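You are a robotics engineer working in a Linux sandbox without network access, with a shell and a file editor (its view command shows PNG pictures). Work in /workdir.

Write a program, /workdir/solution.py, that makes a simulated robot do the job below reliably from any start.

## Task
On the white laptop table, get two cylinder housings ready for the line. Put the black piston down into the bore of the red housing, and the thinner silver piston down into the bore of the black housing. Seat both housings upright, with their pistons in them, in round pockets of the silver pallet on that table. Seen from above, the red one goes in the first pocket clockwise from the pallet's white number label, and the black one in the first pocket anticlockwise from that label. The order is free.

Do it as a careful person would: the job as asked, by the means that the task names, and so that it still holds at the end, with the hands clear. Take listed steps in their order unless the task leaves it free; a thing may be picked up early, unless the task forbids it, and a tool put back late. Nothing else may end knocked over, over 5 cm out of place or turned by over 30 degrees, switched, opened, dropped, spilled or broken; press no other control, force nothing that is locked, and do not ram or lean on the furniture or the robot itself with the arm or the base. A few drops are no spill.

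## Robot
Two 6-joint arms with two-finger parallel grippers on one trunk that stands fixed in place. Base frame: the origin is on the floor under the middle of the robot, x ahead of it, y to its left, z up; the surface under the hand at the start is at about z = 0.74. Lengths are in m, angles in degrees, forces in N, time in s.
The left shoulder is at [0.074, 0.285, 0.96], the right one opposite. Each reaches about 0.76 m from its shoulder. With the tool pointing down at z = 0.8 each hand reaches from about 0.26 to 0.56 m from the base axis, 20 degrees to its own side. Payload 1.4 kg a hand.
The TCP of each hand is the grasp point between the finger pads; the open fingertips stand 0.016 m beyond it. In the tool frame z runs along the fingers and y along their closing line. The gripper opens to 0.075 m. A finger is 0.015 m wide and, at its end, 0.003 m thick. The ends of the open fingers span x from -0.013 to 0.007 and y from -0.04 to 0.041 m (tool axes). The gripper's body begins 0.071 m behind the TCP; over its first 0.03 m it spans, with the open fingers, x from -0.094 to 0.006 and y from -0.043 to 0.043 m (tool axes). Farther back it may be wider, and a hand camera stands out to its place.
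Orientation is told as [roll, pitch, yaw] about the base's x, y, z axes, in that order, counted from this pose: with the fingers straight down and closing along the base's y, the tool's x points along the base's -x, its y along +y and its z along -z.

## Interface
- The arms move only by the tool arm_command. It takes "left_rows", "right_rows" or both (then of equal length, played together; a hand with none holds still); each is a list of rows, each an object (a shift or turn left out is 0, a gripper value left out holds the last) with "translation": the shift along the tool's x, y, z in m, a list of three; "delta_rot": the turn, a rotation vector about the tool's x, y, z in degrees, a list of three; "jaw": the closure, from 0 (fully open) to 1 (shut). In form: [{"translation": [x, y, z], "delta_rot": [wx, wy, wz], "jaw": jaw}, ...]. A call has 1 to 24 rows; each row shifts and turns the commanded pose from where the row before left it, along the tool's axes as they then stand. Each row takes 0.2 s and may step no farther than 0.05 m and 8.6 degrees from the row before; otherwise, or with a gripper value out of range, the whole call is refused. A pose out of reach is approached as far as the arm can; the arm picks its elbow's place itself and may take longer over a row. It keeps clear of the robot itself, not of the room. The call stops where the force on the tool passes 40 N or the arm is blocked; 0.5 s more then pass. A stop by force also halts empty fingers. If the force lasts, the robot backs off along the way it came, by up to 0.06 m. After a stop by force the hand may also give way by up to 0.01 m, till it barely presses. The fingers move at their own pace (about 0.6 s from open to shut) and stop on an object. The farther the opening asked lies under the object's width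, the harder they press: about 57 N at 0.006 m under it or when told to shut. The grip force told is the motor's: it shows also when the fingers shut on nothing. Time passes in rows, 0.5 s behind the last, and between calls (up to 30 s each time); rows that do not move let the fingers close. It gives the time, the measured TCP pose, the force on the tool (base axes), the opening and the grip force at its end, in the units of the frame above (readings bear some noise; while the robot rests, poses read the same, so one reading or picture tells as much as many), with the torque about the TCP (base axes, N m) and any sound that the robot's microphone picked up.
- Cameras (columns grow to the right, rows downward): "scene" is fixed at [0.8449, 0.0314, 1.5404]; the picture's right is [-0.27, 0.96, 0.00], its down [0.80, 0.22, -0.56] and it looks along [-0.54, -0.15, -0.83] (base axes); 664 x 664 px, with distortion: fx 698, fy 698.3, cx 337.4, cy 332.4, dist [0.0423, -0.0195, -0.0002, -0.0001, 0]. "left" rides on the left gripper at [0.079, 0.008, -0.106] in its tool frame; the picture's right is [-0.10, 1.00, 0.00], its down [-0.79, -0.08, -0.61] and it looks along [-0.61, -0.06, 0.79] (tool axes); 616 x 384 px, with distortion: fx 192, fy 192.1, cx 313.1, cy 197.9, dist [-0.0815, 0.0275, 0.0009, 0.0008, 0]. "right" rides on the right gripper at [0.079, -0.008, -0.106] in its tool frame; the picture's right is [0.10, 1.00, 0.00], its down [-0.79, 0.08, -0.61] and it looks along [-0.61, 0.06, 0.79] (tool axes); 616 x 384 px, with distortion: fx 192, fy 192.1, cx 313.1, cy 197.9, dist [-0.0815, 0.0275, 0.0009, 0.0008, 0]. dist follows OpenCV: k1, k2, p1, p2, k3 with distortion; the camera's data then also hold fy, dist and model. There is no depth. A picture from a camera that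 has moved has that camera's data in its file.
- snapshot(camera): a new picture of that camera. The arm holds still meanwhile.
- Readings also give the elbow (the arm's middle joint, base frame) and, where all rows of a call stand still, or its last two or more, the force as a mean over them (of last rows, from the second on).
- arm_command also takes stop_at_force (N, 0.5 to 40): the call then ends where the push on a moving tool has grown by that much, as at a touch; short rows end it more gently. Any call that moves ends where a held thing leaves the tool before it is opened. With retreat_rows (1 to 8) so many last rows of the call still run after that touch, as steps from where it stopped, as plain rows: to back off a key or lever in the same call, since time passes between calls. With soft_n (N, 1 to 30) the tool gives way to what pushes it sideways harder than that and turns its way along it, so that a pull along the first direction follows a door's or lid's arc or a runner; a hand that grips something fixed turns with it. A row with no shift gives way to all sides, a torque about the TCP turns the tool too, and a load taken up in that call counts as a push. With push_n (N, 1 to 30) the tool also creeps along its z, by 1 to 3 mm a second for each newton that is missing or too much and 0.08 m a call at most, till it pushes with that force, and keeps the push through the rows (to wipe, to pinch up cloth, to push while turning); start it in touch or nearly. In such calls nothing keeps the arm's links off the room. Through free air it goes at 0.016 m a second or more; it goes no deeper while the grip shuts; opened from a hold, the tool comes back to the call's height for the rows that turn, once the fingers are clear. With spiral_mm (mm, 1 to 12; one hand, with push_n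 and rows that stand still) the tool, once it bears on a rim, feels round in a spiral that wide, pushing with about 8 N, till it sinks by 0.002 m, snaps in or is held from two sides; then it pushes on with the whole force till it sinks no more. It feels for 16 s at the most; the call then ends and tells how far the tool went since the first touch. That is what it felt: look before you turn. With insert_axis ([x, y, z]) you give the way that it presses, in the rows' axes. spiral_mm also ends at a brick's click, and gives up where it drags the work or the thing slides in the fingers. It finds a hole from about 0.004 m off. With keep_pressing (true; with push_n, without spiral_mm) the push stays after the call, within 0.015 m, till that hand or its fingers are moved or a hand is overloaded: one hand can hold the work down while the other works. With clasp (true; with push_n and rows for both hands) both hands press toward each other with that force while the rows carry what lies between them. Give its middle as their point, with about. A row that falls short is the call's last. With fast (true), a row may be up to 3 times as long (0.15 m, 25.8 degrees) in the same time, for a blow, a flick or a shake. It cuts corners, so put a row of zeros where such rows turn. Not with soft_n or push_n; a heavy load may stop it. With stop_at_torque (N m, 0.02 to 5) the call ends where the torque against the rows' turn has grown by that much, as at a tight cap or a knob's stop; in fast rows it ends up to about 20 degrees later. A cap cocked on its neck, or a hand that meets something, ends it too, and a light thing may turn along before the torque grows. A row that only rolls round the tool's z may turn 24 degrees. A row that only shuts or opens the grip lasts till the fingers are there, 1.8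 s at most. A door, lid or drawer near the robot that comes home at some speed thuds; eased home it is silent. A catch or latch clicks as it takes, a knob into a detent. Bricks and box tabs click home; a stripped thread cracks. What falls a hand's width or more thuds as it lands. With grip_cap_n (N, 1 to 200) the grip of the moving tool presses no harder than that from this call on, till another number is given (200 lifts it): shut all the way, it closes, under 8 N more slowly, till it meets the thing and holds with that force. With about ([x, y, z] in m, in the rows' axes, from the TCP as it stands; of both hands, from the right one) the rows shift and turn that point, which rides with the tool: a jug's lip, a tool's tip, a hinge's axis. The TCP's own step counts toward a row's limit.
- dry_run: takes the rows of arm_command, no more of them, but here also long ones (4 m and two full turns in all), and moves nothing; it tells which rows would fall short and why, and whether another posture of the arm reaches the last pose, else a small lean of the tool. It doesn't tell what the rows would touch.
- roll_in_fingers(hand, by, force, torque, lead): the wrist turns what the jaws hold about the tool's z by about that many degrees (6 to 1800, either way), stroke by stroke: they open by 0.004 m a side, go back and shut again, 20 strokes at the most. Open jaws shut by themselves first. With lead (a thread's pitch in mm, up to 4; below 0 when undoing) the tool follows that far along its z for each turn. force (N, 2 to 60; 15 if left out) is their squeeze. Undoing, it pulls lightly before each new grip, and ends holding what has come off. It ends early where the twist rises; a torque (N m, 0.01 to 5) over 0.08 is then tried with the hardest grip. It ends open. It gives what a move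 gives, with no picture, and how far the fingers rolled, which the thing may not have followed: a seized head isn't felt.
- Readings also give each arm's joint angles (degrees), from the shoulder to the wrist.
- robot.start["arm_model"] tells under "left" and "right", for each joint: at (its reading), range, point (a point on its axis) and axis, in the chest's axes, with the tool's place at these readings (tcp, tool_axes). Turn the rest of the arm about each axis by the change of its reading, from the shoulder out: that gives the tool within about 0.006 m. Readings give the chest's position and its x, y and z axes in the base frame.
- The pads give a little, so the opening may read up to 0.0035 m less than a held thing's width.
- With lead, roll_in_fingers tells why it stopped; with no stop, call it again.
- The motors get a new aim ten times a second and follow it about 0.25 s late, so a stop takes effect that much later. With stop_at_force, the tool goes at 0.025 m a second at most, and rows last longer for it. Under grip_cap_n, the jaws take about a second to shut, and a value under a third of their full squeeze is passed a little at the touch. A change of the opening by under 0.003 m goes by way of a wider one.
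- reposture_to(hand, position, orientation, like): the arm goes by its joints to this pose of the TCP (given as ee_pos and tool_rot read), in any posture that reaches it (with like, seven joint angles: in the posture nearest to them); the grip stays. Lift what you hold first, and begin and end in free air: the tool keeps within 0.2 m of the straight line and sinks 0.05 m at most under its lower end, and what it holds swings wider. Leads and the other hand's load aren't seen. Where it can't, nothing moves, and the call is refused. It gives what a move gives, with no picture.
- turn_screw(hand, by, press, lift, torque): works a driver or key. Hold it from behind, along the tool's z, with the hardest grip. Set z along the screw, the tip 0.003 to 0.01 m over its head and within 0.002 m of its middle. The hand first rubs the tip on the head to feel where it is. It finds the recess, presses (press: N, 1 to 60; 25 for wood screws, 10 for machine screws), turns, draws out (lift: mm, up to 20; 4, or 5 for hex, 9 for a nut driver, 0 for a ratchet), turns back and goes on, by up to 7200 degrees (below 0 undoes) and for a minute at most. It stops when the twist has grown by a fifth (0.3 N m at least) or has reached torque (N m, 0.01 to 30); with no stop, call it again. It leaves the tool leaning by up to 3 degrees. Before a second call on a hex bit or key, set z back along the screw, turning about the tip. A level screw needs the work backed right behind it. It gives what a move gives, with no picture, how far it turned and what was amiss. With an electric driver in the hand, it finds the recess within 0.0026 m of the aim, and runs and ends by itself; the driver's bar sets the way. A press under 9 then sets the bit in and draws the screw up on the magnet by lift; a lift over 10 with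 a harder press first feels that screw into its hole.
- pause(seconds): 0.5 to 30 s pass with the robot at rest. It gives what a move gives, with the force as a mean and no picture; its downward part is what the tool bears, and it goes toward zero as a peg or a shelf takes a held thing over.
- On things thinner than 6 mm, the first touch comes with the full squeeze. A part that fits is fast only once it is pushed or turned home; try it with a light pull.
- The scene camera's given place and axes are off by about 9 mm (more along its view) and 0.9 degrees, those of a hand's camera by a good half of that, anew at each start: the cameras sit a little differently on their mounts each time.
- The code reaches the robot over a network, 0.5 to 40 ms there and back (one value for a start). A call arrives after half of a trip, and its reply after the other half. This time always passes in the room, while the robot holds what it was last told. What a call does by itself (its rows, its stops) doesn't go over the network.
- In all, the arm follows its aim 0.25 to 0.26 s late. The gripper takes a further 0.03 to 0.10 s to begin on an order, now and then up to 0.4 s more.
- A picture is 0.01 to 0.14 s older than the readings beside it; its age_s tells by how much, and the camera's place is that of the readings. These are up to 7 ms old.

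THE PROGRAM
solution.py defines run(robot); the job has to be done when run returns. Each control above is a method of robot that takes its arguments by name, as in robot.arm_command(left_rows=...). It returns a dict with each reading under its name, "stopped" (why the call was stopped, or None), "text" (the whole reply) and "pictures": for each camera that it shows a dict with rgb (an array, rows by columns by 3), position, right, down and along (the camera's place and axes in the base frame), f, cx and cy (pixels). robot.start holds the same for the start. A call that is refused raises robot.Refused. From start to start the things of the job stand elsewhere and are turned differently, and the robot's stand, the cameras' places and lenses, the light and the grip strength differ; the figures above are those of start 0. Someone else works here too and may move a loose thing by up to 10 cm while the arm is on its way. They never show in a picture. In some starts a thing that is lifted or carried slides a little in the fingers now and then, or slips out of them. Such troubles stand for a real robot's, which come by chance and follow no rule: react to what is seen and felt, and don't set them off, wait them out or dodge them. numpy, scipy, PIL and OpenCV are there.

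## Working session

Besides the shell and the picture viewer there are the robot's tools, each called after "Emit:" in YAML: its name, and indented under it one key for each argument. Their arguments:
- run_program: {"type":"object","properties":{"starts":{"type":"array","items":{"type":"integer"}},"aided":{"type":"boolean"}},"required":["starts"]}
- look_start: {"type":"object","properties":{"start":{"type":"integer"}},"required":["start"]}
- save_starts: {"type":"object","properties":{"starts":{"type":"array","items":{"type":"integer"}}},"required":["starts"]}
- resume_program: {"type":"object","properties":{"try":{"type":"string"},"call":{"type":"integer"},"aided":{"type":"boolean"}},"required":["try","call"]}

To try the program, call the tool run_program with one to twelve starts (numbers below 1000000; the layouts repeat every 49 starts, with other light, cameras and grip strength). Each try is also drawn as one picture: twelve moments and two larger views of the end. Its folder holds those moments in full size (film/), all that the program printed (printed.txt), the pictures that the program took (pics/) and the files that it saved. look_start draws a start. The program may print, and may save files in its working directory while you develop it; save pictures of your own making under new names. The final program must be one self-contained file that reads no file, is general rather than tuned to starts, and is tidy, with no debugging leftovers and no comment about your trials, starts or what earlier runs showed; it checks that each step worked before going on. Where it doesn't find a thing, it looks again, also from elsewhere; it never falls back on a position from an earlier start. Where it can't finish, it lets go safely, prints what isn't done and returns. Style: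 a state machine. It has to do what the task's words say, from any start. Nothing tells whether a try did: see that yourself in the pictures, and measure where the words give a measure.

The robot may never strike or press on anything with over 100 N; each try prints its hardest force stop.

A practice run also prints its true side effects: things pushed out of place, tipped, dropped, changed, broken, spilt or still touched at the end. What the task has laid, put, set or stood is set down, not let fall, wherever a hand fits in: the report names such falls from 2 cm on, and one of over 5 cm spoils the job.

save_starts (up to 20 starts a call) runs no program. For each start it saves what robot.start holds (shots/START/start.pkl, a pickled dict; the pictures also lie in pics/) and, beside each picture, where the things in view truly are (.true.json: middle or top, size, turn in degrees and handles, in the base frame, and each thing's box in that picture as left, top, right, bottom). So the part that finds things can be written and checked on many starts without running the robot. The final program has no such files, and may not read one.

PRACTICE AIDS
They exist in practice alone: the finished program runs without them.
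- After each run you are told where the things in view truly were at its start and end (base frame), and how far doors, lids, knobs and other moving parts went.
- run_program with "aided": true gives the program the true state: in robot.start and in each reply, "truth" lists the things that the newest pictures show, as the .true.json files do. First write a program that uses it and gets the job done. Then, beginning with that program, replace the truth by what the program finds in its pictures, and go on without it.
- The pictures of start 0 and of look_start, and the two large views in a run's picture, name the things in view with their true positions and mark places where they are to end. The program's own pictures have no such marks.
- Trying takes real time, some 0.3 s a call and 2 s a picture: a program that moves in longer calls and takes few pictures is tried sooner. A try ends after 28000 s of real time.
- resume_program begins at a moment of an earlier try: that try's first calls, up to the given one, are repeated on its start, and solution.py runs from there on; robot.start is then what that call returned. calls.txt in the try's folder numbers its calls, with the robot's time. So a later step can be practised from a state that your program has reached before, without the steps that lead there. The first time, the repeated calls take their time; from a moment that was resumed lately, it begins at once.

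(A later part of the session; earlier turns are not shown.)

```bash
cd /workdir/dev && sed -n 1,380p src/70_job.py
```

```text
# ---------------------------------------------------------------- the job

JOB = (RED_HOUSING, BLACK_HOUSING, BLACK_PISTON, SILVER_PISTON)
PARKED = np.array([30, -25, 95, 70, 0, 0]) * DEG
# The distance, lean and roll of each look at the pallet.
CALIBRATION_LOOKS = ((0.27, 0, 0), (0.21, 25, 30), (0.17, 5, -20), (0.24, 35, -30), (0.2, -10, 40), (0.3, 15, 0))
# Places in the cell's frame; the views of them together cover the table.
LOOKOUTS = np.array([(110, 80), (-20, -70), (-130, -90), (300, 40), (120, 300), (310, 260), (260, -200),
                     (-120, 330)]) * MM
SEEK = {FAR: 25 * MM, NEAR: 8 * MM, AT_PART: 4 * MM}                 # how far around a part is sought from each stop
HOVER = np.array([0, 20 * MM, 0])
# Where a part's foot is when it has landed well: least and most ahead, most above.
LANDED = {"housing": (-16 * MM, 0, 6.5 * MM), "piston": (-11 * MM, -1 * MM, 2.5 * MM)}
IN_BORE = -4 * MM                                                    # how far a piston's foot must sink from there
AT_FAR_WALL = {1: 2 * MM, -1: -1.5 * MM}                             # how far ahead it then reads, going out or in
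INSPECTIONS = ((20, 0), (40, 0), (20, 45), (20, -45))                # lean, and bearing aside
IN_PLANE = (SWING, WRIST_YAW, ROLL)                                  # the joints that rest during a slide
# Tipped to the first angle, the laptop's lid overhangs no part; at the second, the arm can pass over it.
LID_TIPS, LID_TOLERANCE = np.radians([78, 50]), 4 * DEG
VISITS_A_PART = {"choose": 24, "search": 36, "examine": 10, "grip": 8, "recover": 8, None: 16}
MOST_STATES = 600
TROUBLES = (Interrupted, ValueError, cv2.error)                      # a move cut short, or a fit that breaks down


class Job:
    """The state machine: each state is a method that returns the next state, or None at the end."""

    def __init__(self, robot):
        self.robot, self.world = robot, World()
        self.arms = [Arm(robot, side) for side in ("right", "left")]
        self.scene_pose = None
        self.part = self.grasp = self.hold = self.step = None
        self.visits, self.outlooks = Counter(), Counter()
        self.examined, self.confirmed, self.given_up = {}, set(), set()
        self.way_out = []
        self.margin = 20 * MM
        self.tried_at = None                        # where the pallet stood when the held part failed to go in
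        self.lodged = None                          # how far off its place the end of a stuck piston is
        self.lid_home = self.lid_goal = None        # the angles at which the laptop's lid was found and is wished

    def run(self):
        state = self.survey
        for _ in range(MOST_STATES):
            name = state.__name__
            self.visits[name, self.part] += 1
            if self.visits[name, self.part] > VISITS_A_PART.get(name, VISITS_A_PART[None]):
                state = self.give_up
            try:
                state = state()
            except TROUBLES as reason:
                print(f"{name}: {reason}")
                state = self.recover
            if state is None:
                break
        self.finish()

    # ------------------------------------------------------------ means that the states share

    @property
    def planner(self):
        return Planner(self.arm, self.world)

    @property
    def observer(self):
        return Observer(self.arm, self.world)

    @property
    def load(self):
        return np.zeros((0, 4)) if self.hold is None else load_spheres(self.part, self.hold)

    @property
    def held(self):
        return [] if self.hold is None else [(self.part, self.arm.tool @ self.hold)]

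    @property
    def detour(self):
        """What it costs to set the part down for a new grip; more with each time."""
        return DETOUR_COST * (1 + self.visits["put_aside", self.part])

    @property
    def progress(self):
        """How far ahead of and above its hole the held part's foot is."""
        return self.step.progress((self.arm.tool @ self.hold)[:3, 3], self.planner.entry(self.part))

    def has_part(self):
        return -4.5 * MM < self.arm.width - self.part.grip_width < 3 * MM

    @property
    def well_known(self):
        """Whether this arm has examined the part where it now stands."""
        return self.examined.get(self.part) is self.arm

    @property
    def lid_to_swing(self):
        """Whether the laptop's lid is not as it is wished, and there are tries left."""
        amiss = self.lid_goal is not None and abs(self.world.laptop.angle - self.lid_goal) > LID_TOLERANCE
        return amiss and self.visits["sight_lid", self.part] < 6

    def go(self, goal):
        """Travel to a posture round all that is in the way; if the arm is stopped, the way out leads a little back."""
        arm = self.arm
        postures = self.planner.way(goal, self.margin if arm.calibrated else 45 * MM, self.load)
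        if postures is None:
            arm.stopped_at.append(goal)
            raise Interrupted("no clear way")
        try:
            arm.travel(postures, 0.6)
        except Interrupted:
            reached = length(postures - arm.joints).argmin()
            self.way_out = [tool_pose(arm.base, posture) for posture in postures[:reached][::-1][:2]]
            raise

    def go_to_see(self, place, distance, lean, roll=0.0, side=0.0):
        """Take the hand's camera to where it sees a place; whether there is such a posture."""
        margin = self.margin if self.arm.calibrated else 45 * MM
        posture = self.planner.viewpoint(place, distance, lean, roll, side, margin, self.load)
        if posture is not None:
            self.go(posture)
        return posture is not None

    def withdraw(self):
        """Take the hand back out the way it came in."""
        while self.way_out:
            self.arm.move(self.way_out.pop(0), 0.4)

    def back_off(self):
        """Withdraw the hand, and move it a little up, or up and in toward the shoulder, if it is more at ease there."""
        arm = self.arm
        self.withdraw()
        inward, up = np.array([(0, 0), (0, 20), (12, 20), (25, 20), (25, 0)]).T * MM
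        tools = shifted(arm.tool, np.outer(up, Z) - np.outer(inward, heading(arm.joints[SWING])))
        costs = self.planner.strain(solve_joints(arm.base, tools), arm.width, (self.margin,) * 2, load=self.load)
        arm.move(tools[np.argmin(costs + 40 * inward)], in_air=False)
        arm.anchor()

    def park(self):
        self.go(parked(self.arm) + self.arm.offsets[:6])

    def change_to(self, arm):
        if arm is not self.arm:
            self.park()
            self.arm = arm

    def change_to_nearer(self, place):
        usable = [arm for arm in self.arms if arm is self.arm or (arm.calibrated and self.hold is None)]
        self.change_to(min(usable, key=lambda arm: length(place - arm.base) + 0.1 * (arm is not self.arm)))

    def scene_view(self):
        picture = self.robot.snapshot(camera="scene")["pictures"]["scene"]
        return View(picture, camera_pose(picture) if self.scene_pose is None else self.scene_pose)

    def next_outlook(self, thing, place):
        """One more view in which to seek a thing, each time from somewhere else.

        With it come the middle and half the size of the square to search, and the least merit of a find.
        """
        rounds, number = divmod(self.outlooks[thing], 3 + len(LOOKOUTS))
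        self.outlooks[thing] += 1
        if number == 2 or (number < 2 and place is None):
            self.park()
            return self.scene_view(), carry(self.world.cell, Cell.work_middle), 0.45, POSSIBLE
        if number > 2:
            place = carry(self.world.cell, [*LOOKOUTS[number - 3], 0.01])
        if number > 0:
            self.change_to_nearer(place)
            self.go_to_see(place, 0.22, (10 + 15 * rounds) * DEG)
        return self.arm.look().without(self.held), place, 0.14, LIKELY if rounds else SURE

    def slide_tool(self, step):
        """The tool's pose for a step of the slide, but not so deep that the fingertips enter the hole."""
        ahead, up, share = step
        deepest = max(finger_height(self.hold) - 2 * MM, 7.5 * MM)
        return self.step.tool(self.hold, self.planner.entry(self.part), (ahead, max(up, -deepest), share))

    def press(self, steps, pace):
        """Play steps of the slide; the progress that it has then made."""
        self.arm.travel([self.arm.posture(self.slide_tool(step)) for step in steps], pace, IN_PLANE, in_air=False)
        return self.progress

    def leave(self, state):
        """Lift the held part well clear of its hole before going on to a state."""
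        self.arm.rise(max(30 * MM - self.progress[1], 5 * MM))
        return state

    def note_loose(self, pose):
        """Note that the part has left the hand, and where it is."""
        self.world.parts[self.part], self.hold = pose, None
        self.confirmed.clear()

    def note_placed(self):
        """Note that the part should now be in its place, which is still to be seen."""
        self.note_loose(self.world.seat(self.part))
        self.world.placed.add(self.part)

    # ------------------------------------------------------------ the states

    def survey(self):
        """Draw both arms back, then find the furniture, the pallet and the parts in the scene camera's picture."""
        for arm in self.arms:
            arm.travel([parked(arm)], 0.8, in_air=False)
            arm.anchor()
        view = self.scene_view()
        fit = search_cell(view)
        if fit.support < 0.28:
            return self.survey
        middle = fit.pose @ frame(Cell.work_middle)
        self.world.cell = levelled(middle, TABLE_Z) @ frame(-Cell.work_middle)
        self.scene_pose = view.pose = levelled(middle, TABLE_Z) @ inverse(middle) @ view.pose
        centre = carry(self.world.cell, Cell.work_middle)
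        fit = search_pallet(view, centre, 0.4)
        if fit.support > PALLET_SUPPORT:
            self.world.move_pallet(fit.pose)
        for least, part in itertools.product((SURE, POSSIBLE), PARTS):
            if part not in self.world.parts:
                discover(view, self.world, part, centre, 0.4, least)
        return self.choose

    def choose(self):
        """Take up the next part that can be taken: housings first, found before unfound, the farther pocket first."""
        world = self.world
        if world.pallet is None:
            return self.find_pallet
        waiting = [part for part in JOB if part not in world.placed | self.given_up
                   and (part.kind == "housing" or world.housing_for[part] in world.placed)]
        waiting.sort(key=lambda part: (part.kind, part not in world.parts,
                                       -length(world.seat(part)[:2, 3] - self.arm.base[:2])))
        unchecked = [part for part in JOB[::-1] if part in world.placed - self.confirmed - self.given_up
                     and world.housing_for.get(part, part) in world.placed]
        if not waiting and not unchecked:
            self.part, self.lid_goal = None, self.lid_home
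        if self.lid_to_swing:
            return self.sight_lid
        if not waiting:
            self.part = unchecked[0] if unchecked else None
            return self.inspect if unchecked else None
        for part in waiting:
            self.part = part
            state = self.plan_grasp() if part in world.parts else self.search
            if state:
                break
        return (state or self.search) if self.arm.calibrated else self.calibrate

    def plan_grasp(self):
        """Plan the grasp, with the other arm if that does much better; the state that follows, if there is one."""
        world, part = self.world, self.part
        other, = (arm for arm in self.arms if arm is not self.arm)
        by_lid = self.lid_goal is None and world.lid_zone().distance(world.parts[part][:3, 3]) < 40 * MM
        bent_too = self.well_known and not by_lid
        self.grasp = self.planner.grasp(part, self.detour, bent_too)
        if self.grasp.cost > 4:
            grasp = Planner(other, world).grasp(part, self.detour, bent_too and self.grasp.cost == np.inf)
            if grasp.cost + 2 < self.grasp.cost:
                self.change_to(other)
                self.grasp = grasp
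        lying = part.kind == "housing" and abs(world.parts[part][2, 2]) < 0.7
        end_in_doubt = lying and part not in world.ends_told and self.visits["examine", part] < 4
        if end_in_doubt or (self.grasp.cost > HARD_GRASP and not self.well_known):
            return self.examine
        if by_lid and (self.grasp.cost > RISKY_GRASP or len(world.failed_grips[part]) > 1):
            return self.tip_lid
        return self.approach if np.isfinite(self.grasp.cost) else None

    def calibrate(self):
        """Learn how the camera sits on the hand from the fingers, and the joints' offsets from views of the pallet."""
        arm, pallet, mounted, looks = self.arm, self.world.pallet, False, 0
        arm.set_opening(FULL_OPEN)
        for distance, lean, roll in CALIBRATION_LOOKS:
            if not self.go_to_see(pallet[:3, 3], distance, lean * DEG, roll * DEG):
                continue
            view = arm.look()
            mounted = mounted or arm.find_mount(view)
            fit = search_pallet(view.without(self.world.on_pallet().items()), pallet[:3, 3], 0.06)
            if mounted and fit.support > PALLET_SUPPORT:
                arm.correct(view, fit, pallet, WHOLE_POSE, PALLET_NOISE)
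                looks += 1
            if looks == 3:
                arm.keep_calibration()
                self.world.trunk = frame(arm.base - arm.shoulder)
                return self.choose
        self.outlooks[Pallet] = 2
        return self.find_pallet

    def find_pallet(self):
        """Look once more for the pallet, which is not where it was thought to be."""
        pallet = self.world.pallet
        self.outlooks[Pallet] = max(self.outlooks[Pallet], 1)
        view, centre, half, _ = self.next_outlook(Pallet, None if pallet is None else pallet[:3, 3])
        fit = search_pallet(view, centre, half)
        if fit.support < PALLET_SUPPORT:
            return self.find_pallet
        self.world.move_pallet(fit.pose)
        self.outlooks[Pallet] = 0
        if self.hold is None:
            return self.choose
        return self.carry if self.visits["find_pallet", self.part] % 3 else self.put_aside

    def search(self):
        """Look once more for a part that is not where it was thought to be."""
        self.examined.pop(self.part, None)
        if self.outlooks[self.part] == 3 + len(LOOKOUTS):
            if self.lid_goal is None and self.arm.calibrated:
                return self.tip_lid
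            self.world.false_finds[self.part].clear()
        pose = self.world.parts.get(self.part)
        view, centre, half, least = self.next_outlook(self.part, None if pose is None else self.part.middle(pose))
        return self.choose if discover(view, self.world, self.part, centre, half, least) else self.search

    def missed(self):
        """Note that the part is not where it was thought to be, and draw back to search for it."""
        self.world.false_finds[self.part].append(self.part.middle(self.world.parts[self.part]))
        self.withdraw()
        return self.search

    def failed(self):
        """Note that the grasp has failed and draw back to examine the part; if it keeps failing, to search anew."""
        failures = self.world.failed_grips[self.part]
        failures.append(self.grasp.axes)
        self.withdraw()
        return self.examine if len(failures) % 4 else self.missed()

    def examine(self):
        """Look at a part that is hard to take, and at what stands round it; at a lying one, along its axis."""
        part, pose = self.part, self.world.parts[self.part]
        middle, lying = part.middle(pose), abs(pose[2, 2]) < 0.7
        along = (bearing(pose[:3, 2]) - bearing(middle - self.arm.base) + 90 * DEG) % np.pi - 90 * DEG
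        lean = min(28 + 7 * self.visits["examine", part], 50) if lying else 10
        self.go_to_see(middle, 0.18, lean * DEG, side=lying * along)
        view = self.arm.look()
        if not self.observer.part(view, part, SEEK[FAR], anew=True):
            return self.missed()
        self.observer.neighbours(view, part)
        self.observer.laptop(view)
        self.examined[part] = self.arm
        return self.choose

    def approach(self):
        """Bring the open fingers round the part, looking at it again from each stop."""
        arm, part, parts = self.arm, self.part, self.world.parts
        planned = parts[part]
        arm.set_opening(OPENING[part.kind])
        self.go(arm.posture(self.grasp.tool(part, planned, FAR)))
        for stop, half in SEEK.items():
            if stop != FAR:
                self.way_out = [self.grasp.tool(part, parts[part], earlier) for earlier in reversed(range(stop))]
                arm.move(self.grasp.tool(part, parts[part], stop))
            view = arm.look()
            seen = self.observer.part(view, part, half, stop == FAR, PLACE if self.well_known else HEIGHT)
            if seen is False and stop == FAR and not self.well_known:
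                return self.missed()
            trusted = self.well_known and self.visits["examine", part] >= 3
            if not (seen or trusted or (seen is None and stop != FAR)):
                return self.failed()
            if stop == FAR:
                self.observer.neighbours(view, part)
                if not self.planner.still_suits(self.grasp, part, planned):
                    self.examined.pop(part, None)
                    return self.choose
                arm.home_in(self.grasp.tool(part, parts[part], FAR), (4 if self.well_known else 8) * MM)
        arm.home_in(self.grasp.tool(part, parts[part]), 2.5 * MM)
        return self.grip

    def grip(self):
        """Close the fingers, on a piston gently at first; their opening tells whether they have the part."""
        arm, part = self.arm, self.part
        self.examined.pop(part, None)
        self.world.handled.add(part)
        if part.kind == "piston":
            arm.set_opening(part.grip_width - 2.3 * MM)
        by_its_edge = arm.width < part.grip_width - 1.3 * MM        # squeezed so, it would shoot out
        if not by_its_edge:
            arm.set_opening(0)
        if by_its_edge or not self.has_part():
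            arm.set_opening(OPENING[part.kind])
            return self.failed()
        self.hold = squared_up(part, inverse(arm.tool) @ self.world.parts.pop(part))
        self.outlooks[part], self.tried_at = 0, None
        return self.lift

    def lift(self):
```

```bash
cd /workdir/dev && sed -n 380,700p src/70_job.py
```

```text
    def lift(self):
        self.withdraw()
        self.hold = self.observer.hold(self.arm.look(), self.part, self.hold)
        return self.carry

    def carry(self):
        """Take the part to just over its place, if it can be slid in as it is held."""
        if not self.has_part():
            return self.recover
        self.step = self.planner.onward(self.part, self.hold, self.detour)
        if not isinstance(self.step, Slide):
            return self.put_aside
        self.go(self.arm.posture(self.slide_tool(SLIDES[self.part.kind][0] + HOVER)))
        return self.align

    def align(self):
        """Come down to the start of the slide, looking at the held part and at its hole in the same pictures."""
        arm, part, first = self.arm, self.part, SLIDES[self.part.kind][0]
        for step in (first + HOVER, first):
            before = self.slide_tool(step)
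            arm.home_in(before, 4 * MM)
            if not self.has_part():
                return self.recover
            view = arm.look()
            self.hold = self.observer.hold(view, part, self.hold)
            if not self.observer.pallet(view, self.held):
                return self.leave(self.find_pallet)
            if self.tried_at is not None and length(self.world.pallet[:3, 3] - self.tried_at) > 6 * MM:
                return self.leave(self.put_aside)       # held as it is, the part pushes the pallet along
            if part.kind == "piston" and not self.observer.housing(view, self.world.housing_for[part], self.held):
                self.world.placed.discard(self.world.housing_for[part])
                return self.leave(self.put_aside)
            change = twist_between(before, self.slide_tool(step))
            if length(change[:3]) > 10 * MM or length(change[3:]) > 7 * DEG:
                return self.leave(self.carry)
        arm.home_in(self.slide_tool(first), 3 * MM)
        arm.nudge(self.hold[:3, 3], self.planner.entry(part), heading(self.step.plane + 90 * DEG))
        return self.land

    def land(self):
        """Lower the tilted part till it bears on the near rim of its hole."""
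        least, most, highest = LANDED[self.part.kind]
        for deeper in (0, 3 * MM, 6 * MM):
            ahead, above = self.press([SLIDES[self.part.kind][1] - [0, deeper, 0]], 0.1)
            if above < highest:
                return self.slide if least < ahead < most or above < highest - 3.5 * MM else self.leave(self.align)
        return self.leave(self.align)

    def slide(self):
        """Slide the part into its hole and set it straight; a piston must then have sunk into the bore."""
        part = self.part
        *_, middle, far_wall, home = SLIDES[part.kind]
        inside = IN_BORE + np.clip(self.progress[1], -3 * MM, 0)
        for farther in np.outer([0, 4 * MM, 8 * MM], X):
            ahead, above = self.press([far_wall + farther] if farther.any() else [middle, far_wall], 0.06)
            if above < inside or ahead > AT_FAR_WALL[np.sign(self.step.tilt)]:
                break
        _, at_home = self.press([home + farther], 0.2)
        sunk = min(above, at_home) < inside and at_home < inside + 1.5 * MM
        if not self.has_part():
            return self.recover
        if part.kind == "piston" and not sunk:
            self.tried_at = self.world.pallet[:3, 3]
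            return self.leave(self.align if self.visits["slide", part] % 3 else self.put_aside)
        return self.release

    def release(self):
        """Let go of the part in its hole and lift the hand off it."""
        arm, opening = self.arm, RELEASE[self.part.kind]
        arm.set_opening(opening)
        self.note_placed()
        for _ in range(3):
            if self.part.kind == "piston" and arm.width < opening - 0.3 * MM:
                arm.set_opening(arm.width - MM)     # the fingertips are in the bore and would lift the housing
                arm.rise(6 * MM)
                arm.set_opening(opening)
        arm.rise(35 * MM)
        return self.inspect

    def inspect(self):
        """Look at the part's pocket: the housing must be down in it, and the piston down in the housing."""
        world, part = self.world, self.part
        housing = world.housing_for.get(part, part)
        seating, piston_down, sights = 0, part == housing, []
        for lean, side in INSPECTIONS:
            self.go_to_see(carry(world.seat(housing), 0.5 * housing.height * Z), 0.15, lean * DEG, side=side * DEG)
            view = self.arm.look()
            if not self.observer.pallet(view):
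                return self.find_pallet
            score, elsewhere = self.observer.seating(view, housing)
            seating += score
            facing = right_way_up(view, housing, world.seat(housing))
            if part == housing and score > 0 and facing is not None and facing[2, 2] < 0:
                seating, elsewhere = -1, facing
            if seating > 0.25 and self.observer.housing(view, housing):
                piston_down = piston_down or self.observer.piston_seated(view, part)
                if piston_down:
                    self.confirmed |= {part, housing}
                    return self.choose
                sights.append((view, world.seat(part)))
            if seating < -0.7:
                break
        astray = part if seating > 0.25 else housing
        print(f"the {astray} is not seated")
        world.placed.discard(astray)
        if astray != part:
            world.parts.pop(part, None)
        if astray == housing and elsewhere is not None:
            world.parts[housing] = elsewhere
            return self.choose
        self.part = astray
        self.lodged = lodged(part, sights) if astray != housing and len(sights) > 2 else None
        return self.search if self.lodged is None or self.visits["straighten", part] > 3 else self.straighten

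    def straighten(self):
        """Pinch the end of a piston that is stuck aslant in its bore, and bring it over the middle."""
        arm, part, world = self.arm, self.part, self.world
        pinch = self.planner.pinch(part, shifted(world.seat(part), self.lodged))
        if pinch.cost == np.inf:
            return self.search
        arm.set_opening(OPENING[part.kind])
        self.go(arm.posture(pinch.tool(part, shifted(world.seat(part), self.lodged), FAR)))
        for stop in (NEAR, AT_PART):
            if not self.observer.pallet(arm.look()):
                return self.find_pallet
            arm.move(pinch.tool(part, shifted(world.seat(part), self.lodged), stop), 0.2, stop == NEAR)
        arm.set_opening(0)
        if self.has_part():
            arm.move(shifted(arm.tool, -self.lodged * [1, 1, 0]), 0.1, in_air=False)
        return self.release

    def put_aside(self):
        """Set the held part down on the table, where it can be gripped anew."""
        arm, part = self.arm, self.part
        down = self.planner.set_down(part, self.hold)
        if down is None:
            raise Interrupted("no room on the table")
        tool = down.pose @ inverse(self.hold)
        self.go(arm.posture(shifted(tool, 40 * MM * Z)))
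        arm.move(shifted(tool, 20 * MM * Z))
        arm.move(shifted(tool, -5 * MM * Z), 0.12, in_air=False)
        axis = Z if tilt_of(down.pose) < 45 * DEG else down.pose[:3, 2]
        arm.set_opening(OPENING[part.kind])
        self.note_loose(part.resting(part.middle(down.pose), axis, TABLE_Z))
        arm.rise(35 * MM)
        return self.choose

    def tip_lid(self):
        """For a part that the laptop's lid shields or may hide: have the lid tipped forward, if it can be put back."""
        self.change_to_nearer(self.world.screen_at(0.12))
        part, tipped = self.part, copy.copy(self.world)
        self.lid_goal = angle = self.world.laptop.angle
        for goal in LID_TIPS:
            if self.planner.stroke(angle, goal) and self.planner.stroke(goal, angle):
                self.lid_goal, tipped.laptop = goal, Laptop(goal)
                if part not in tipped.parts or Planner(self.arm, tipped).grasp(part, 0, False).cost < RISKY_GRASP:
                    break
        self.outlooks[part] = 0
        self.world.failed_grips.clear()
        self.examined.clear()
        return self.choose

    def sight_lid(self):
        """Look at the laptop's screen, to learn whether the lid stands as is wished."""
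        self.change_to_nearer(self.world.screen_at(0.12))
        for along, lean in ((0.12, 50), (0.06, 40), (0.18, 45)):
            self.go_to_see(self.world.screen_at(along), 0.26, lean * DEG)
            if self.observer.lid(self.arm.look()):
                self.lid_home = self.lid_home or self.world.laptop.angle
                break
        return self.swing_lid if self.lid_home and self.lid_to_swing else self.choose

    def swing_lid(self):
        """Put the open fingers astride an edge of the laptop's lid and swing it, as far as the arm's readings say."""
        arm, cell, start, goal = self.arm, self.world.cell, self.world.laptop.angle, self.lid_goal
        stroke, way = self.planner.stroke(start, goal), np.sign(goal - start)
        if stroke is None:
            return self.choose
        aim = start - way * LID_PLAY
        arm.set_opening(FULL_OPEN)
        self.go(arm.posture(stroke.tool(cell, aim, STAND_OFFS[FAR])))
        try:
            arm.move(stroke.tool(cell, aim))
            for _ in range(4):
                missing = goal - stroke.angle(cell, arm.tool)
                if way * missing < DEG:
                    break
                aims = np.linspace(aim, aim + missing, int(abs(missing) / (3 * DEG)) + 2)
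                arm.travel([arm.posture(stroke.tool(cell, aim)) for aim in aims[1:]], 0.2, in_air=False)
                aim = aims[-1]
        finally:
            reached = start + way * max(way * (stroke.angle(cell, arm.tool) - start), 0)
            self.world.laptop = Laptop(reached)
            self.way_out = [stroke.tool(cell, reached - way * LID_PLAY, clear) for clear in (0, STAND_OFFS[FAR])]
        self.withdraw()
        return self.sight_lid

    def recover(self):
        """After a move that ended early: see whether the part is still held, draw back and keep farther off things."""
        arm, part = self.arm, self.part
        if self.world.cell is None:
            return self.survey
        with contextlib.suppress(Interrupted):
            arm.anchor()
        if self.hold is not None and not self.has_part():
            print(f"the {part} has slipped out")
            place = part.middle(arm.tool @ self.hold)
            if length((place - self.world.seat(part)[:3, 3])[:2]) < 20 * MM:
                self.note_placed()
            else:
                self.note_loose(part.resting(place, Z, self.world.floor_at(place) or TABLE_Z))
            self.back_off()
            return self.inspect if part in self.world.placed else self.search
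        if self.hold is None and self.way_out and part in JOB:
            arm.set_opening(max(OPENING[part.kind], arm.width))
        self.margin = min(self.margin + 5 * MM, 35 * MM)
        self.back_off()
        return self.choose if self.hold is None else self.carry

    def give_up(self):
        """Leave the part, on the table if it is in the hand, and go on with the others."""
        if self.world.pallet is None or self.part in self.given_up | {None}:
            return None
        self.given_up.add(self.part)
        self.visits.clear()
        return self.choose if self.hold is None else self.put_aside

    def finish(self):
        """Let go of what is still held, draw the arm back and say what is not done."""
        for action in [self.put_aside] * (self.hold is not None) + [self.park] * (self.world.cell is not None):
            try:
                action()
            except TROUBLES as reason:
                print(f"{action.__name__}: {reason}")
        for part in JOB:
            if part not in self.world.placed:
                print(f"Not done: the {part} is not in its place.")
        if self.lid_home and abs(self.world.laptop.angle - self.lid_home) > LID_TOLERANCE:
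            print("Not done: the laptop's lid is not back as it was.")
        if self.world.placed.issuperset(JOB):
            print("Done: both housings are in their pockets, each with its piston.")


def parked(arm):
    return PARKED * [np.sign(arm.shoulder[1]), 1, 1, 1, 1, 1]


def run(robot):
    Job(robot).run()
```

```bash
cd /workdir/dev && cat l40.py; cat src/65_watch.py
```

```text
from viz import *
def setup(run,n):
    e=looks(run)[n];A,W,v=restore(e)
    class R: start=pickle.load(open('/workdir/shots/38/start.pkl','rb'))
    A.robot=R;A.stopped_at=[];A.calibrated=True
    return A,W,v
if __name__=='__main__':
  for run,n in (('052_start38',32),('052_start87',38)):
    A,W,v=setup(run,n);P=Planner(A,W);part=SILVER_PISTON;pose=W.parts[part]
    print(length((pose[:3,3]-A.base)[:2]),A.mount[:3,3])
    for skew in range(-40,41,8):
        aside,leans=grid(span(30*DEG,2*DEG),np.arange(40,70)*DEG).T
        axes=turns(Z,bearing(pose[:3,3]-A.base)+aside)@turns(X,skew*DEG)@tool_axes(0,leans,0)
        T=frame(carry(pose,part.grip_point)-axes[...,2]*10*MM,axes)
        c=P.close_strain(T,.024,np.inf,without=[part],near_lid=True);ok=np.isfinite(c)
        b=np.ones(len(c));b[ok]=P.blindness(T[ok],part.middle(pose),.024)
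        s=''
        for k in (c.argmin(),(c+30*b).argmin()):
            s+=f' | strain {c[k]:.1f} blind {b[k]:.2f} aside {aside[k]/DEG:.0f} lean {leans[k]/DEG:.0f} elbow {solve_joints(A.base,T[k])[2]/DEG:.0f} cam z {(T[k]@A.mount)[2,3]/MM-740:.0f}'
        print(skew,s)
# ---------------------------------------------------------------- keeping track

PALLET_SUPPORT = 0.45
PALLET_NOISE = [0.5 * MM] * 3 + [0.15 * DEG] * 3
PART_NOISE = [1 * MM] * 6
LAPTOP_NOISE = [5 * MM] * 2 + [1 * MM] * 4
ARM_ERROR = 12 * MM                             # the most by which a thing seems to move from one posture to another
HEIGHT, PLACE, HEIGHT_AND_TILT, WHOLE_POSE = [2], [0, 1, 2], [2, 3, 4], [0, 1, 2, 3, 4, 5]
SURE, LIKELY, POSSIBLE = 0.82, 0.68, 0.55       # merits of a part's fit


def discover(view, world, part, centre, half, least):
    """Look for a part within `half` of a place, on all that it might rest on; whether it has the least merit."""
    solids = world.obstacles([part])
    taken = [(other.middle(pose), other.radius + 4 * MM) for other, pose in world.parts.items()
             if other not in world.placed | {part}]
    taken += [(place, 15 * MM) for place in world.false_finds[part] if least < SURE]

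    def possible(place, floor):
        return (world.floor_at(place) == floor and view.scale(place) * part.radius > 4.8
                and all(length((place - middle)[:2]) > size for middle, size in taken)
                and screened(solids, view.eye, np.r_[place[:2], floor + part.height], 0) == 0)

    found, housing = None, world.housing_for.get(part)
    for floor in FLOORS:
        if floor != TABLE_Z and part not in world.handled:
            least = max(least, SURE)
        if floor != HOUSING_TOP_Z:
            fit = search_part(view, part, centre, half, floor, functools.partial(possible, floor=floor))
        elif housing in world.placed:
            fit = fit_resting(view, part.perched, [world.seat(housing)[:3, 3]], 16 * MM, floor - 2 * MM)
        else:
            continue
        if fit and fit.merit > least and possible(part.middle(fit.pose), floor):
            found, least = come_to_rest(part, fit.pose, fit.covariance, floor), fit.merit + 0.05
        if found is not None and least > 0.95:
            break
    if found is not None:
        world.parts[part] = found
        world.ends_told.discard(part)
    return found is not None


def come_to_rest(part, pose, covariance, floor):
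    """A fitted pose brought onto its floor, mostly along the line of sight, where the fit is least sure."""
    pose = shifted(pose, covariance[:3, 2] / (covariance[2, 2] + PART_NOISE[2] ** 2) * (floor - part.lowest(pose)))
    upright = abs(pose[2, 2]) > np.cos(8 * DEG)
    return part.resting(part.middle(pose), np.sign(pose[2, 2]) * Z if upright else pose[:3, 2], floor)


def lodged(piston, sights):
    """How far off its place a piston's end is, if (view, seat) pairs show it stuck aslant in the bore; else None."""
    shifts = grid(span(14 * MM, MM), span(14 * MM, MM), np.arange(-3, 26) * MM)
    scores = np.mean([shift_scores(view, RodEnd(piston), seat, shifts) for view, seat in sights], 0)
    shift = shifts[scores.argmax()]
    return shift if scores.max() > 8.5 and 1.5 * MM < shift[2] < 17 * MM else None


class Observer:
    """Brings the world and an arm's offsets up to date from that arm's pictures."""

    def __init__(self, arm, world):
        self.arm, self.world = arm, world

    def pallet(self, view, held=()):
        """Whether the pallet shows within a finger's width of where it was."""
        clear = view.without([*self.world.on_pallet().items(), *held])
        shifts = grid(span(15 * MM, MM), span(15 * MM, MM), span(5 * MM, 5 * MM))
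        turned = self.world.pallet @ frame(rotation=turns(Z, span(3 * DEG, 3 * DEG)))
        guesses = [best_shift(clear, Pallet, guess, shifts)[0] for guess in turned]
        fit = max((fit_outline(clear, Pallet, guess, [5 * MM] * 3 + [1.5 * DEG] * 3, reach=3) for guess in guesses),
                  key=lambda fit: fit.evidence)
        if fit.support < 0.9 * PALLET_SUPPORT or fit.evidence < 20:
            return False
        level = levelled(fit.pose, Pallet.top_z)
        self.world.move_pallet(self.arm.correct(view, fit, level, HEIGHT_AND_TILT, PALLET_NOISE))
        return True

    def laptop(self, view):
        """Place the laptop anew, if enough of its corner shows."""
        clear = view.without(self.world.parts.items())
        steps = span(18 * MM, 1.5 * MM)
        guess, _ = best_shift(clear, self.world.laptop, self.world.cell, grid(steps, steps, [0]))
        fit = fit_outline(clear, self.world.laptop, guess, [5 * MM, 5 * MM, 1.5 * MM, 0.5 * DEG, 0.5 * DEG, DEG])
        if fit.support > 0.55 and fit.evidence > 40:
            self.world.cell = levelled(fit.pose, TABLE_Z)

    def lid(self, view):
        """Whether the laptop's screen shows; if so, the laptop is placed anew, with the angle of its lid."""
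        world, steps, angles = self.world, span(18 * MM, 3 * MM), np.arange(40, 136, 5) * DEG
        shifts = grid(steps, steps, span(6 * MM, 6 * MM))
        starts = sorted((best_shift(view, Screen, lid, shifts) for lid in world.cell @ Laptop(angles).lid),
                        key=lambda start: -start[1])
        fit = max((fit_outline(view, Screen, guess, [5 * MM] * 3 + [1.5 * DEG] * 3) for guess, _ in starts[:3]),
                  key=lambda fit: fit.evidence)
        if fit.support < 0.6 or fit.seen < 0.3:
            return False
        lid = self.arm.correct(view, fit, world.cell @ world.laptop.lid, PLACE, LAPTOP_NOISE)
        world.cell = levelled(lid, TABLE_Z)
        world.laptop = Laptop(angle_between(lid[:3, 1], world.cell[:3, 1]))
        return True

    def in_front_hidden(self, view, place):
        """A copy of the view without the parts that are nearer than a place."""
        distance = length(place - view.eye) - 3 * MM
        return view.without((part, pose) for part, pose in self.world.parts.items()
                            if length(part.middle(pose) - view.eye) < distance)

    def part(self, view, part, half, anew=False, known=HEIGHT):
        """Whether a loose part shows within `half` of where it was, or None if that place is out of sight.

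        `anew` also asks how it lies. In the `known` directions, a small difference is put down to the arm.
        """
        world = self.world
        on_pallet = part in world.on_pallet()
        if on_pallet:
            self.pallet(view)
        before = world.parts[part]
        middle = part.middle(before)
        floor = world.floor_at(middle) or TABLE_Z
        may_be_sunk = on_pallet and part.kind == "housing" and before[2, 2] > 0.7
        shape = part.sunk if may_be_sunk else part.perched if floor == HOUSING_TOP_Z else part
        clear = shape.undisturbed(self.in_front_hidden(view, middle), middle)
        fit = fit_part(clear, shape, [before], half, 2 * DEG if tilt_of(before) < DEG else 6 * DEG)
        if anew and not may_be_sunk:
            fit = max(fit, fit_resting(clear, shape, [middle], half, floor), key=lambda fit: fit.merit)
        sight = unit(part.middle(fit.pose) - view.eye)
        nearer = (middle - part.middle(fit.pose)) @ sight
        if not anew and sight[2] > -0.4 and nearer > 4 * MM:
            fit.pose = shifted(fit.pose, nearer * sight)        # seen from low down, edges behind it add to its size
        _, pixels, _ = in_picture(clear, shape.outline(carry(inverse(before), view.eye)), before)
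        in_sight = clear.shows(pixels).mean() - screened(world.obstacles(), view.eye, middle, 8 * MM) > 0.6
        jump = length((part.middle(come_to_rest(part, fit.pose, fit.covariance, floor)) - middle)[:2])
        if fit.merit < (POSSIBLE if in_sight and (may_be_sunk or jump < half + 2 * MM) else SURE):
            return False if in_sight else None
        pose = fit.pose
        if fit.merit > LIKELY and not on_pallet:
            known = known if length(part.middle(pose) - middle) < ARM_ERROR else HEIGHT
            pose = self.arm.correct(view, fit, part.resting(middle, pose[:3, 2], floor), known, PART_NOISE)
        if not may_be_sunk:
            pose = come_to_rest(part, pose, fit.covariance, floor)
        world.parts[part] = self.ends(view, part, pose) if anew and part.kind == "housing" else pose
        return True

    def ends(self, view, part, pose):
        """A housing's new pose with the open end where the picture shows it, or else where it was."""
        told, kept = right_way_up(view, part, pose), pose[:3, 2] @ self.world.parts[part][:3, 2]
        if told is not None:
            self.world.ends_told.add(part)
            return told
        if abs(kept) < 0.8:
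            self.world.ends_told.discard(part)
        return pose if kept > -0.2 else end_for_end(part, pose)

    def neighbours(self, view, part):
        """Place anew the loose parts near a part, which the fingers must miss."""
        world, place = self.world, self.world.parts[part][:3, 3]
        for other, pose in list(world.parts.items()):
            if other != part and other not in world.on_pallet() and length(pose[:3, 3] - place) < 0.12:
                fit = fit_part(view, other, [pose], 16 * MM, 2 * DEG if tilt_of(pose) < DEG else 6 * DEG)
                if fit.merit > LIKELY:
                    world.parts[other] = come_to_rest(other, fit.pose, fit.covariance, other.lowest(pose))

    def hold(self, view, part, hold):
        """The hold as the picture shows it; the part may have sunk or turned between the pads."""
        tool, shape = self.arm.tool, part.aloft
        gripped = frame(carry(hold, part.grip_point))
        closing = tool[:3, 1]
        across = unit(np.cross(closing, part.middle(tool @ hold) - view.eye))
        shifts = grid(np.arange(-4, 21) * MM, span(2 * MM, MM)) @ [closing * closing[2] - Z, across]
        turned = tool @ gripped @ frame(rotation=turns(Y, span(35 * DEG, 7 * DEG))) @ inverse(gripped) @ hold
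        starts = sorted((best_shift(view, shape, guess, shifts) for guess in turned), key=lambda start: -start[1])
        guesses = [tool @ hold] + [pose for pose, _ in starts[:3]]
        axes = np.c_[across, closing, np.cross(across, closing)]
        spread = np.array([1.5 * MM, 0.5 * MM, 0.6 * MM, 0.5 * DEG, 2 * DEG, 0.5 * DEG])
        kept, *slid = (fit_outline(view, shape, guess, spread, axes, 3) for guess in guesses)
        best = max(kept, *slid, key=lambda fit: 1.2 * fit.evidence + 3 if fit is kept else fit.evidence)
        if best.support < 0.3:
            return hold
        seen = inverse(tool) @ best.pose
        return hold_with(seen[:3, 3], lean_of(seen[:3, 2]))

    def housing(self, view, part, held=()):
        """Whether a housing may be in its pocket; where it shows well, it is placed anew."""
        clear, seat = view.without(held), self.world.seat(part)
        fit = fit_outline(clear, part.sunk, seat, [0.8 * MM] * 2 + [0.2 * MM] + [0.3 * DEG] * 3, reach=2.5)
        if fit.support > 0.3:
            self.world.parts[part] = fit.pose
        return fit.support > 0.3 or fit.seen < 0.3 or likeness(clear, part.sunk, seat) > 0.5

    def seating(self, view, part):
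        """How much better a housing fits down in its pocket than otherwise, from -1 to 1, and the best other pose."""
        seat, shape = self.world.seat(part), part.sunk
        on_rim = [part.resting(seat[:3, 3] - MM * way, unit(Z + 0.115 * way), seat[2, 3])
                  for way in heading(np.arange(6) * 60 * DEG)]
        spread = [0.4 * MM] * 2 + [0.2 * MM] + [0.3 * DEG] * 3
        down, *rivals = (fit_outline(view, shape, pose, spread, reach=2) for pose in [seat, *on_rim])
        loose = fit_part(view, shape, [shifted(seat, Pallet.pocket_depth * Z), *on_rim], 12 * MM, 4 * DEG)
        off_seat = length(loose.pose[:3, 3] - seat[:3, 3]) > 3.5 * MM or tilt_of(loose.pose) > 4 * DEG
        if off_seat and loose.merit > POSSIBLE:
            rivals.append(loose)
        rival = max(rivals, key=lambda fit: fit.evidence)
        if max(down.support, rival.support) < 0.35:
            return (0.0 if likeness(view, shape, seat) > 0.65 else -0.5), None
        return (down.evidence - rival.evidence) / max(down.evidence, rival.evidence), rival.pose

    def piston_seated(self, view, part):
        """Whether a piston's rod is as low in the bore as it can be, with nothing of its colour on the housing."""
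        seat, housing = self.world.seat(part), self.world.housing_for[part]
        shifts = grid(span(MM, 0.5 * MM), span(MM, 0.5 * MM), np.arange(-3, 26) * MM)
        pose, score = best_shift(view, RodEnd(part), seat, shifts)
        radii = np.mean([radius for radius, _ in housing.rings]), housing.radius - 3.5 * MM
        face = np.vstack([ring(radius, housing.height - BORE_FLOOR, 36, 0)[:, :3] for radius in radii])
        face = face[~part.covers(face, carry(inverse(seat), view.eye))]
        pixels = view.project(np.vstack([carry(seat, face), carry(pose, ring(3 * MM, part.height, 12, 0)[:, :3])]))
        face, end = np.split(np.log(sample(view.rgb @ RodEnd.channel, pixels) + 10) * (1 if part.shiny else -1), [-12])
        contrast = end.mean() - np.median(face)
        strays = np.mean(face - np.median(face) > 0.6 * contrast)
        return score > 8.5 and pose[2, 3] - seat[2, 3] < 5 * MM and contrast > 0.55 and strays < 0.13
```

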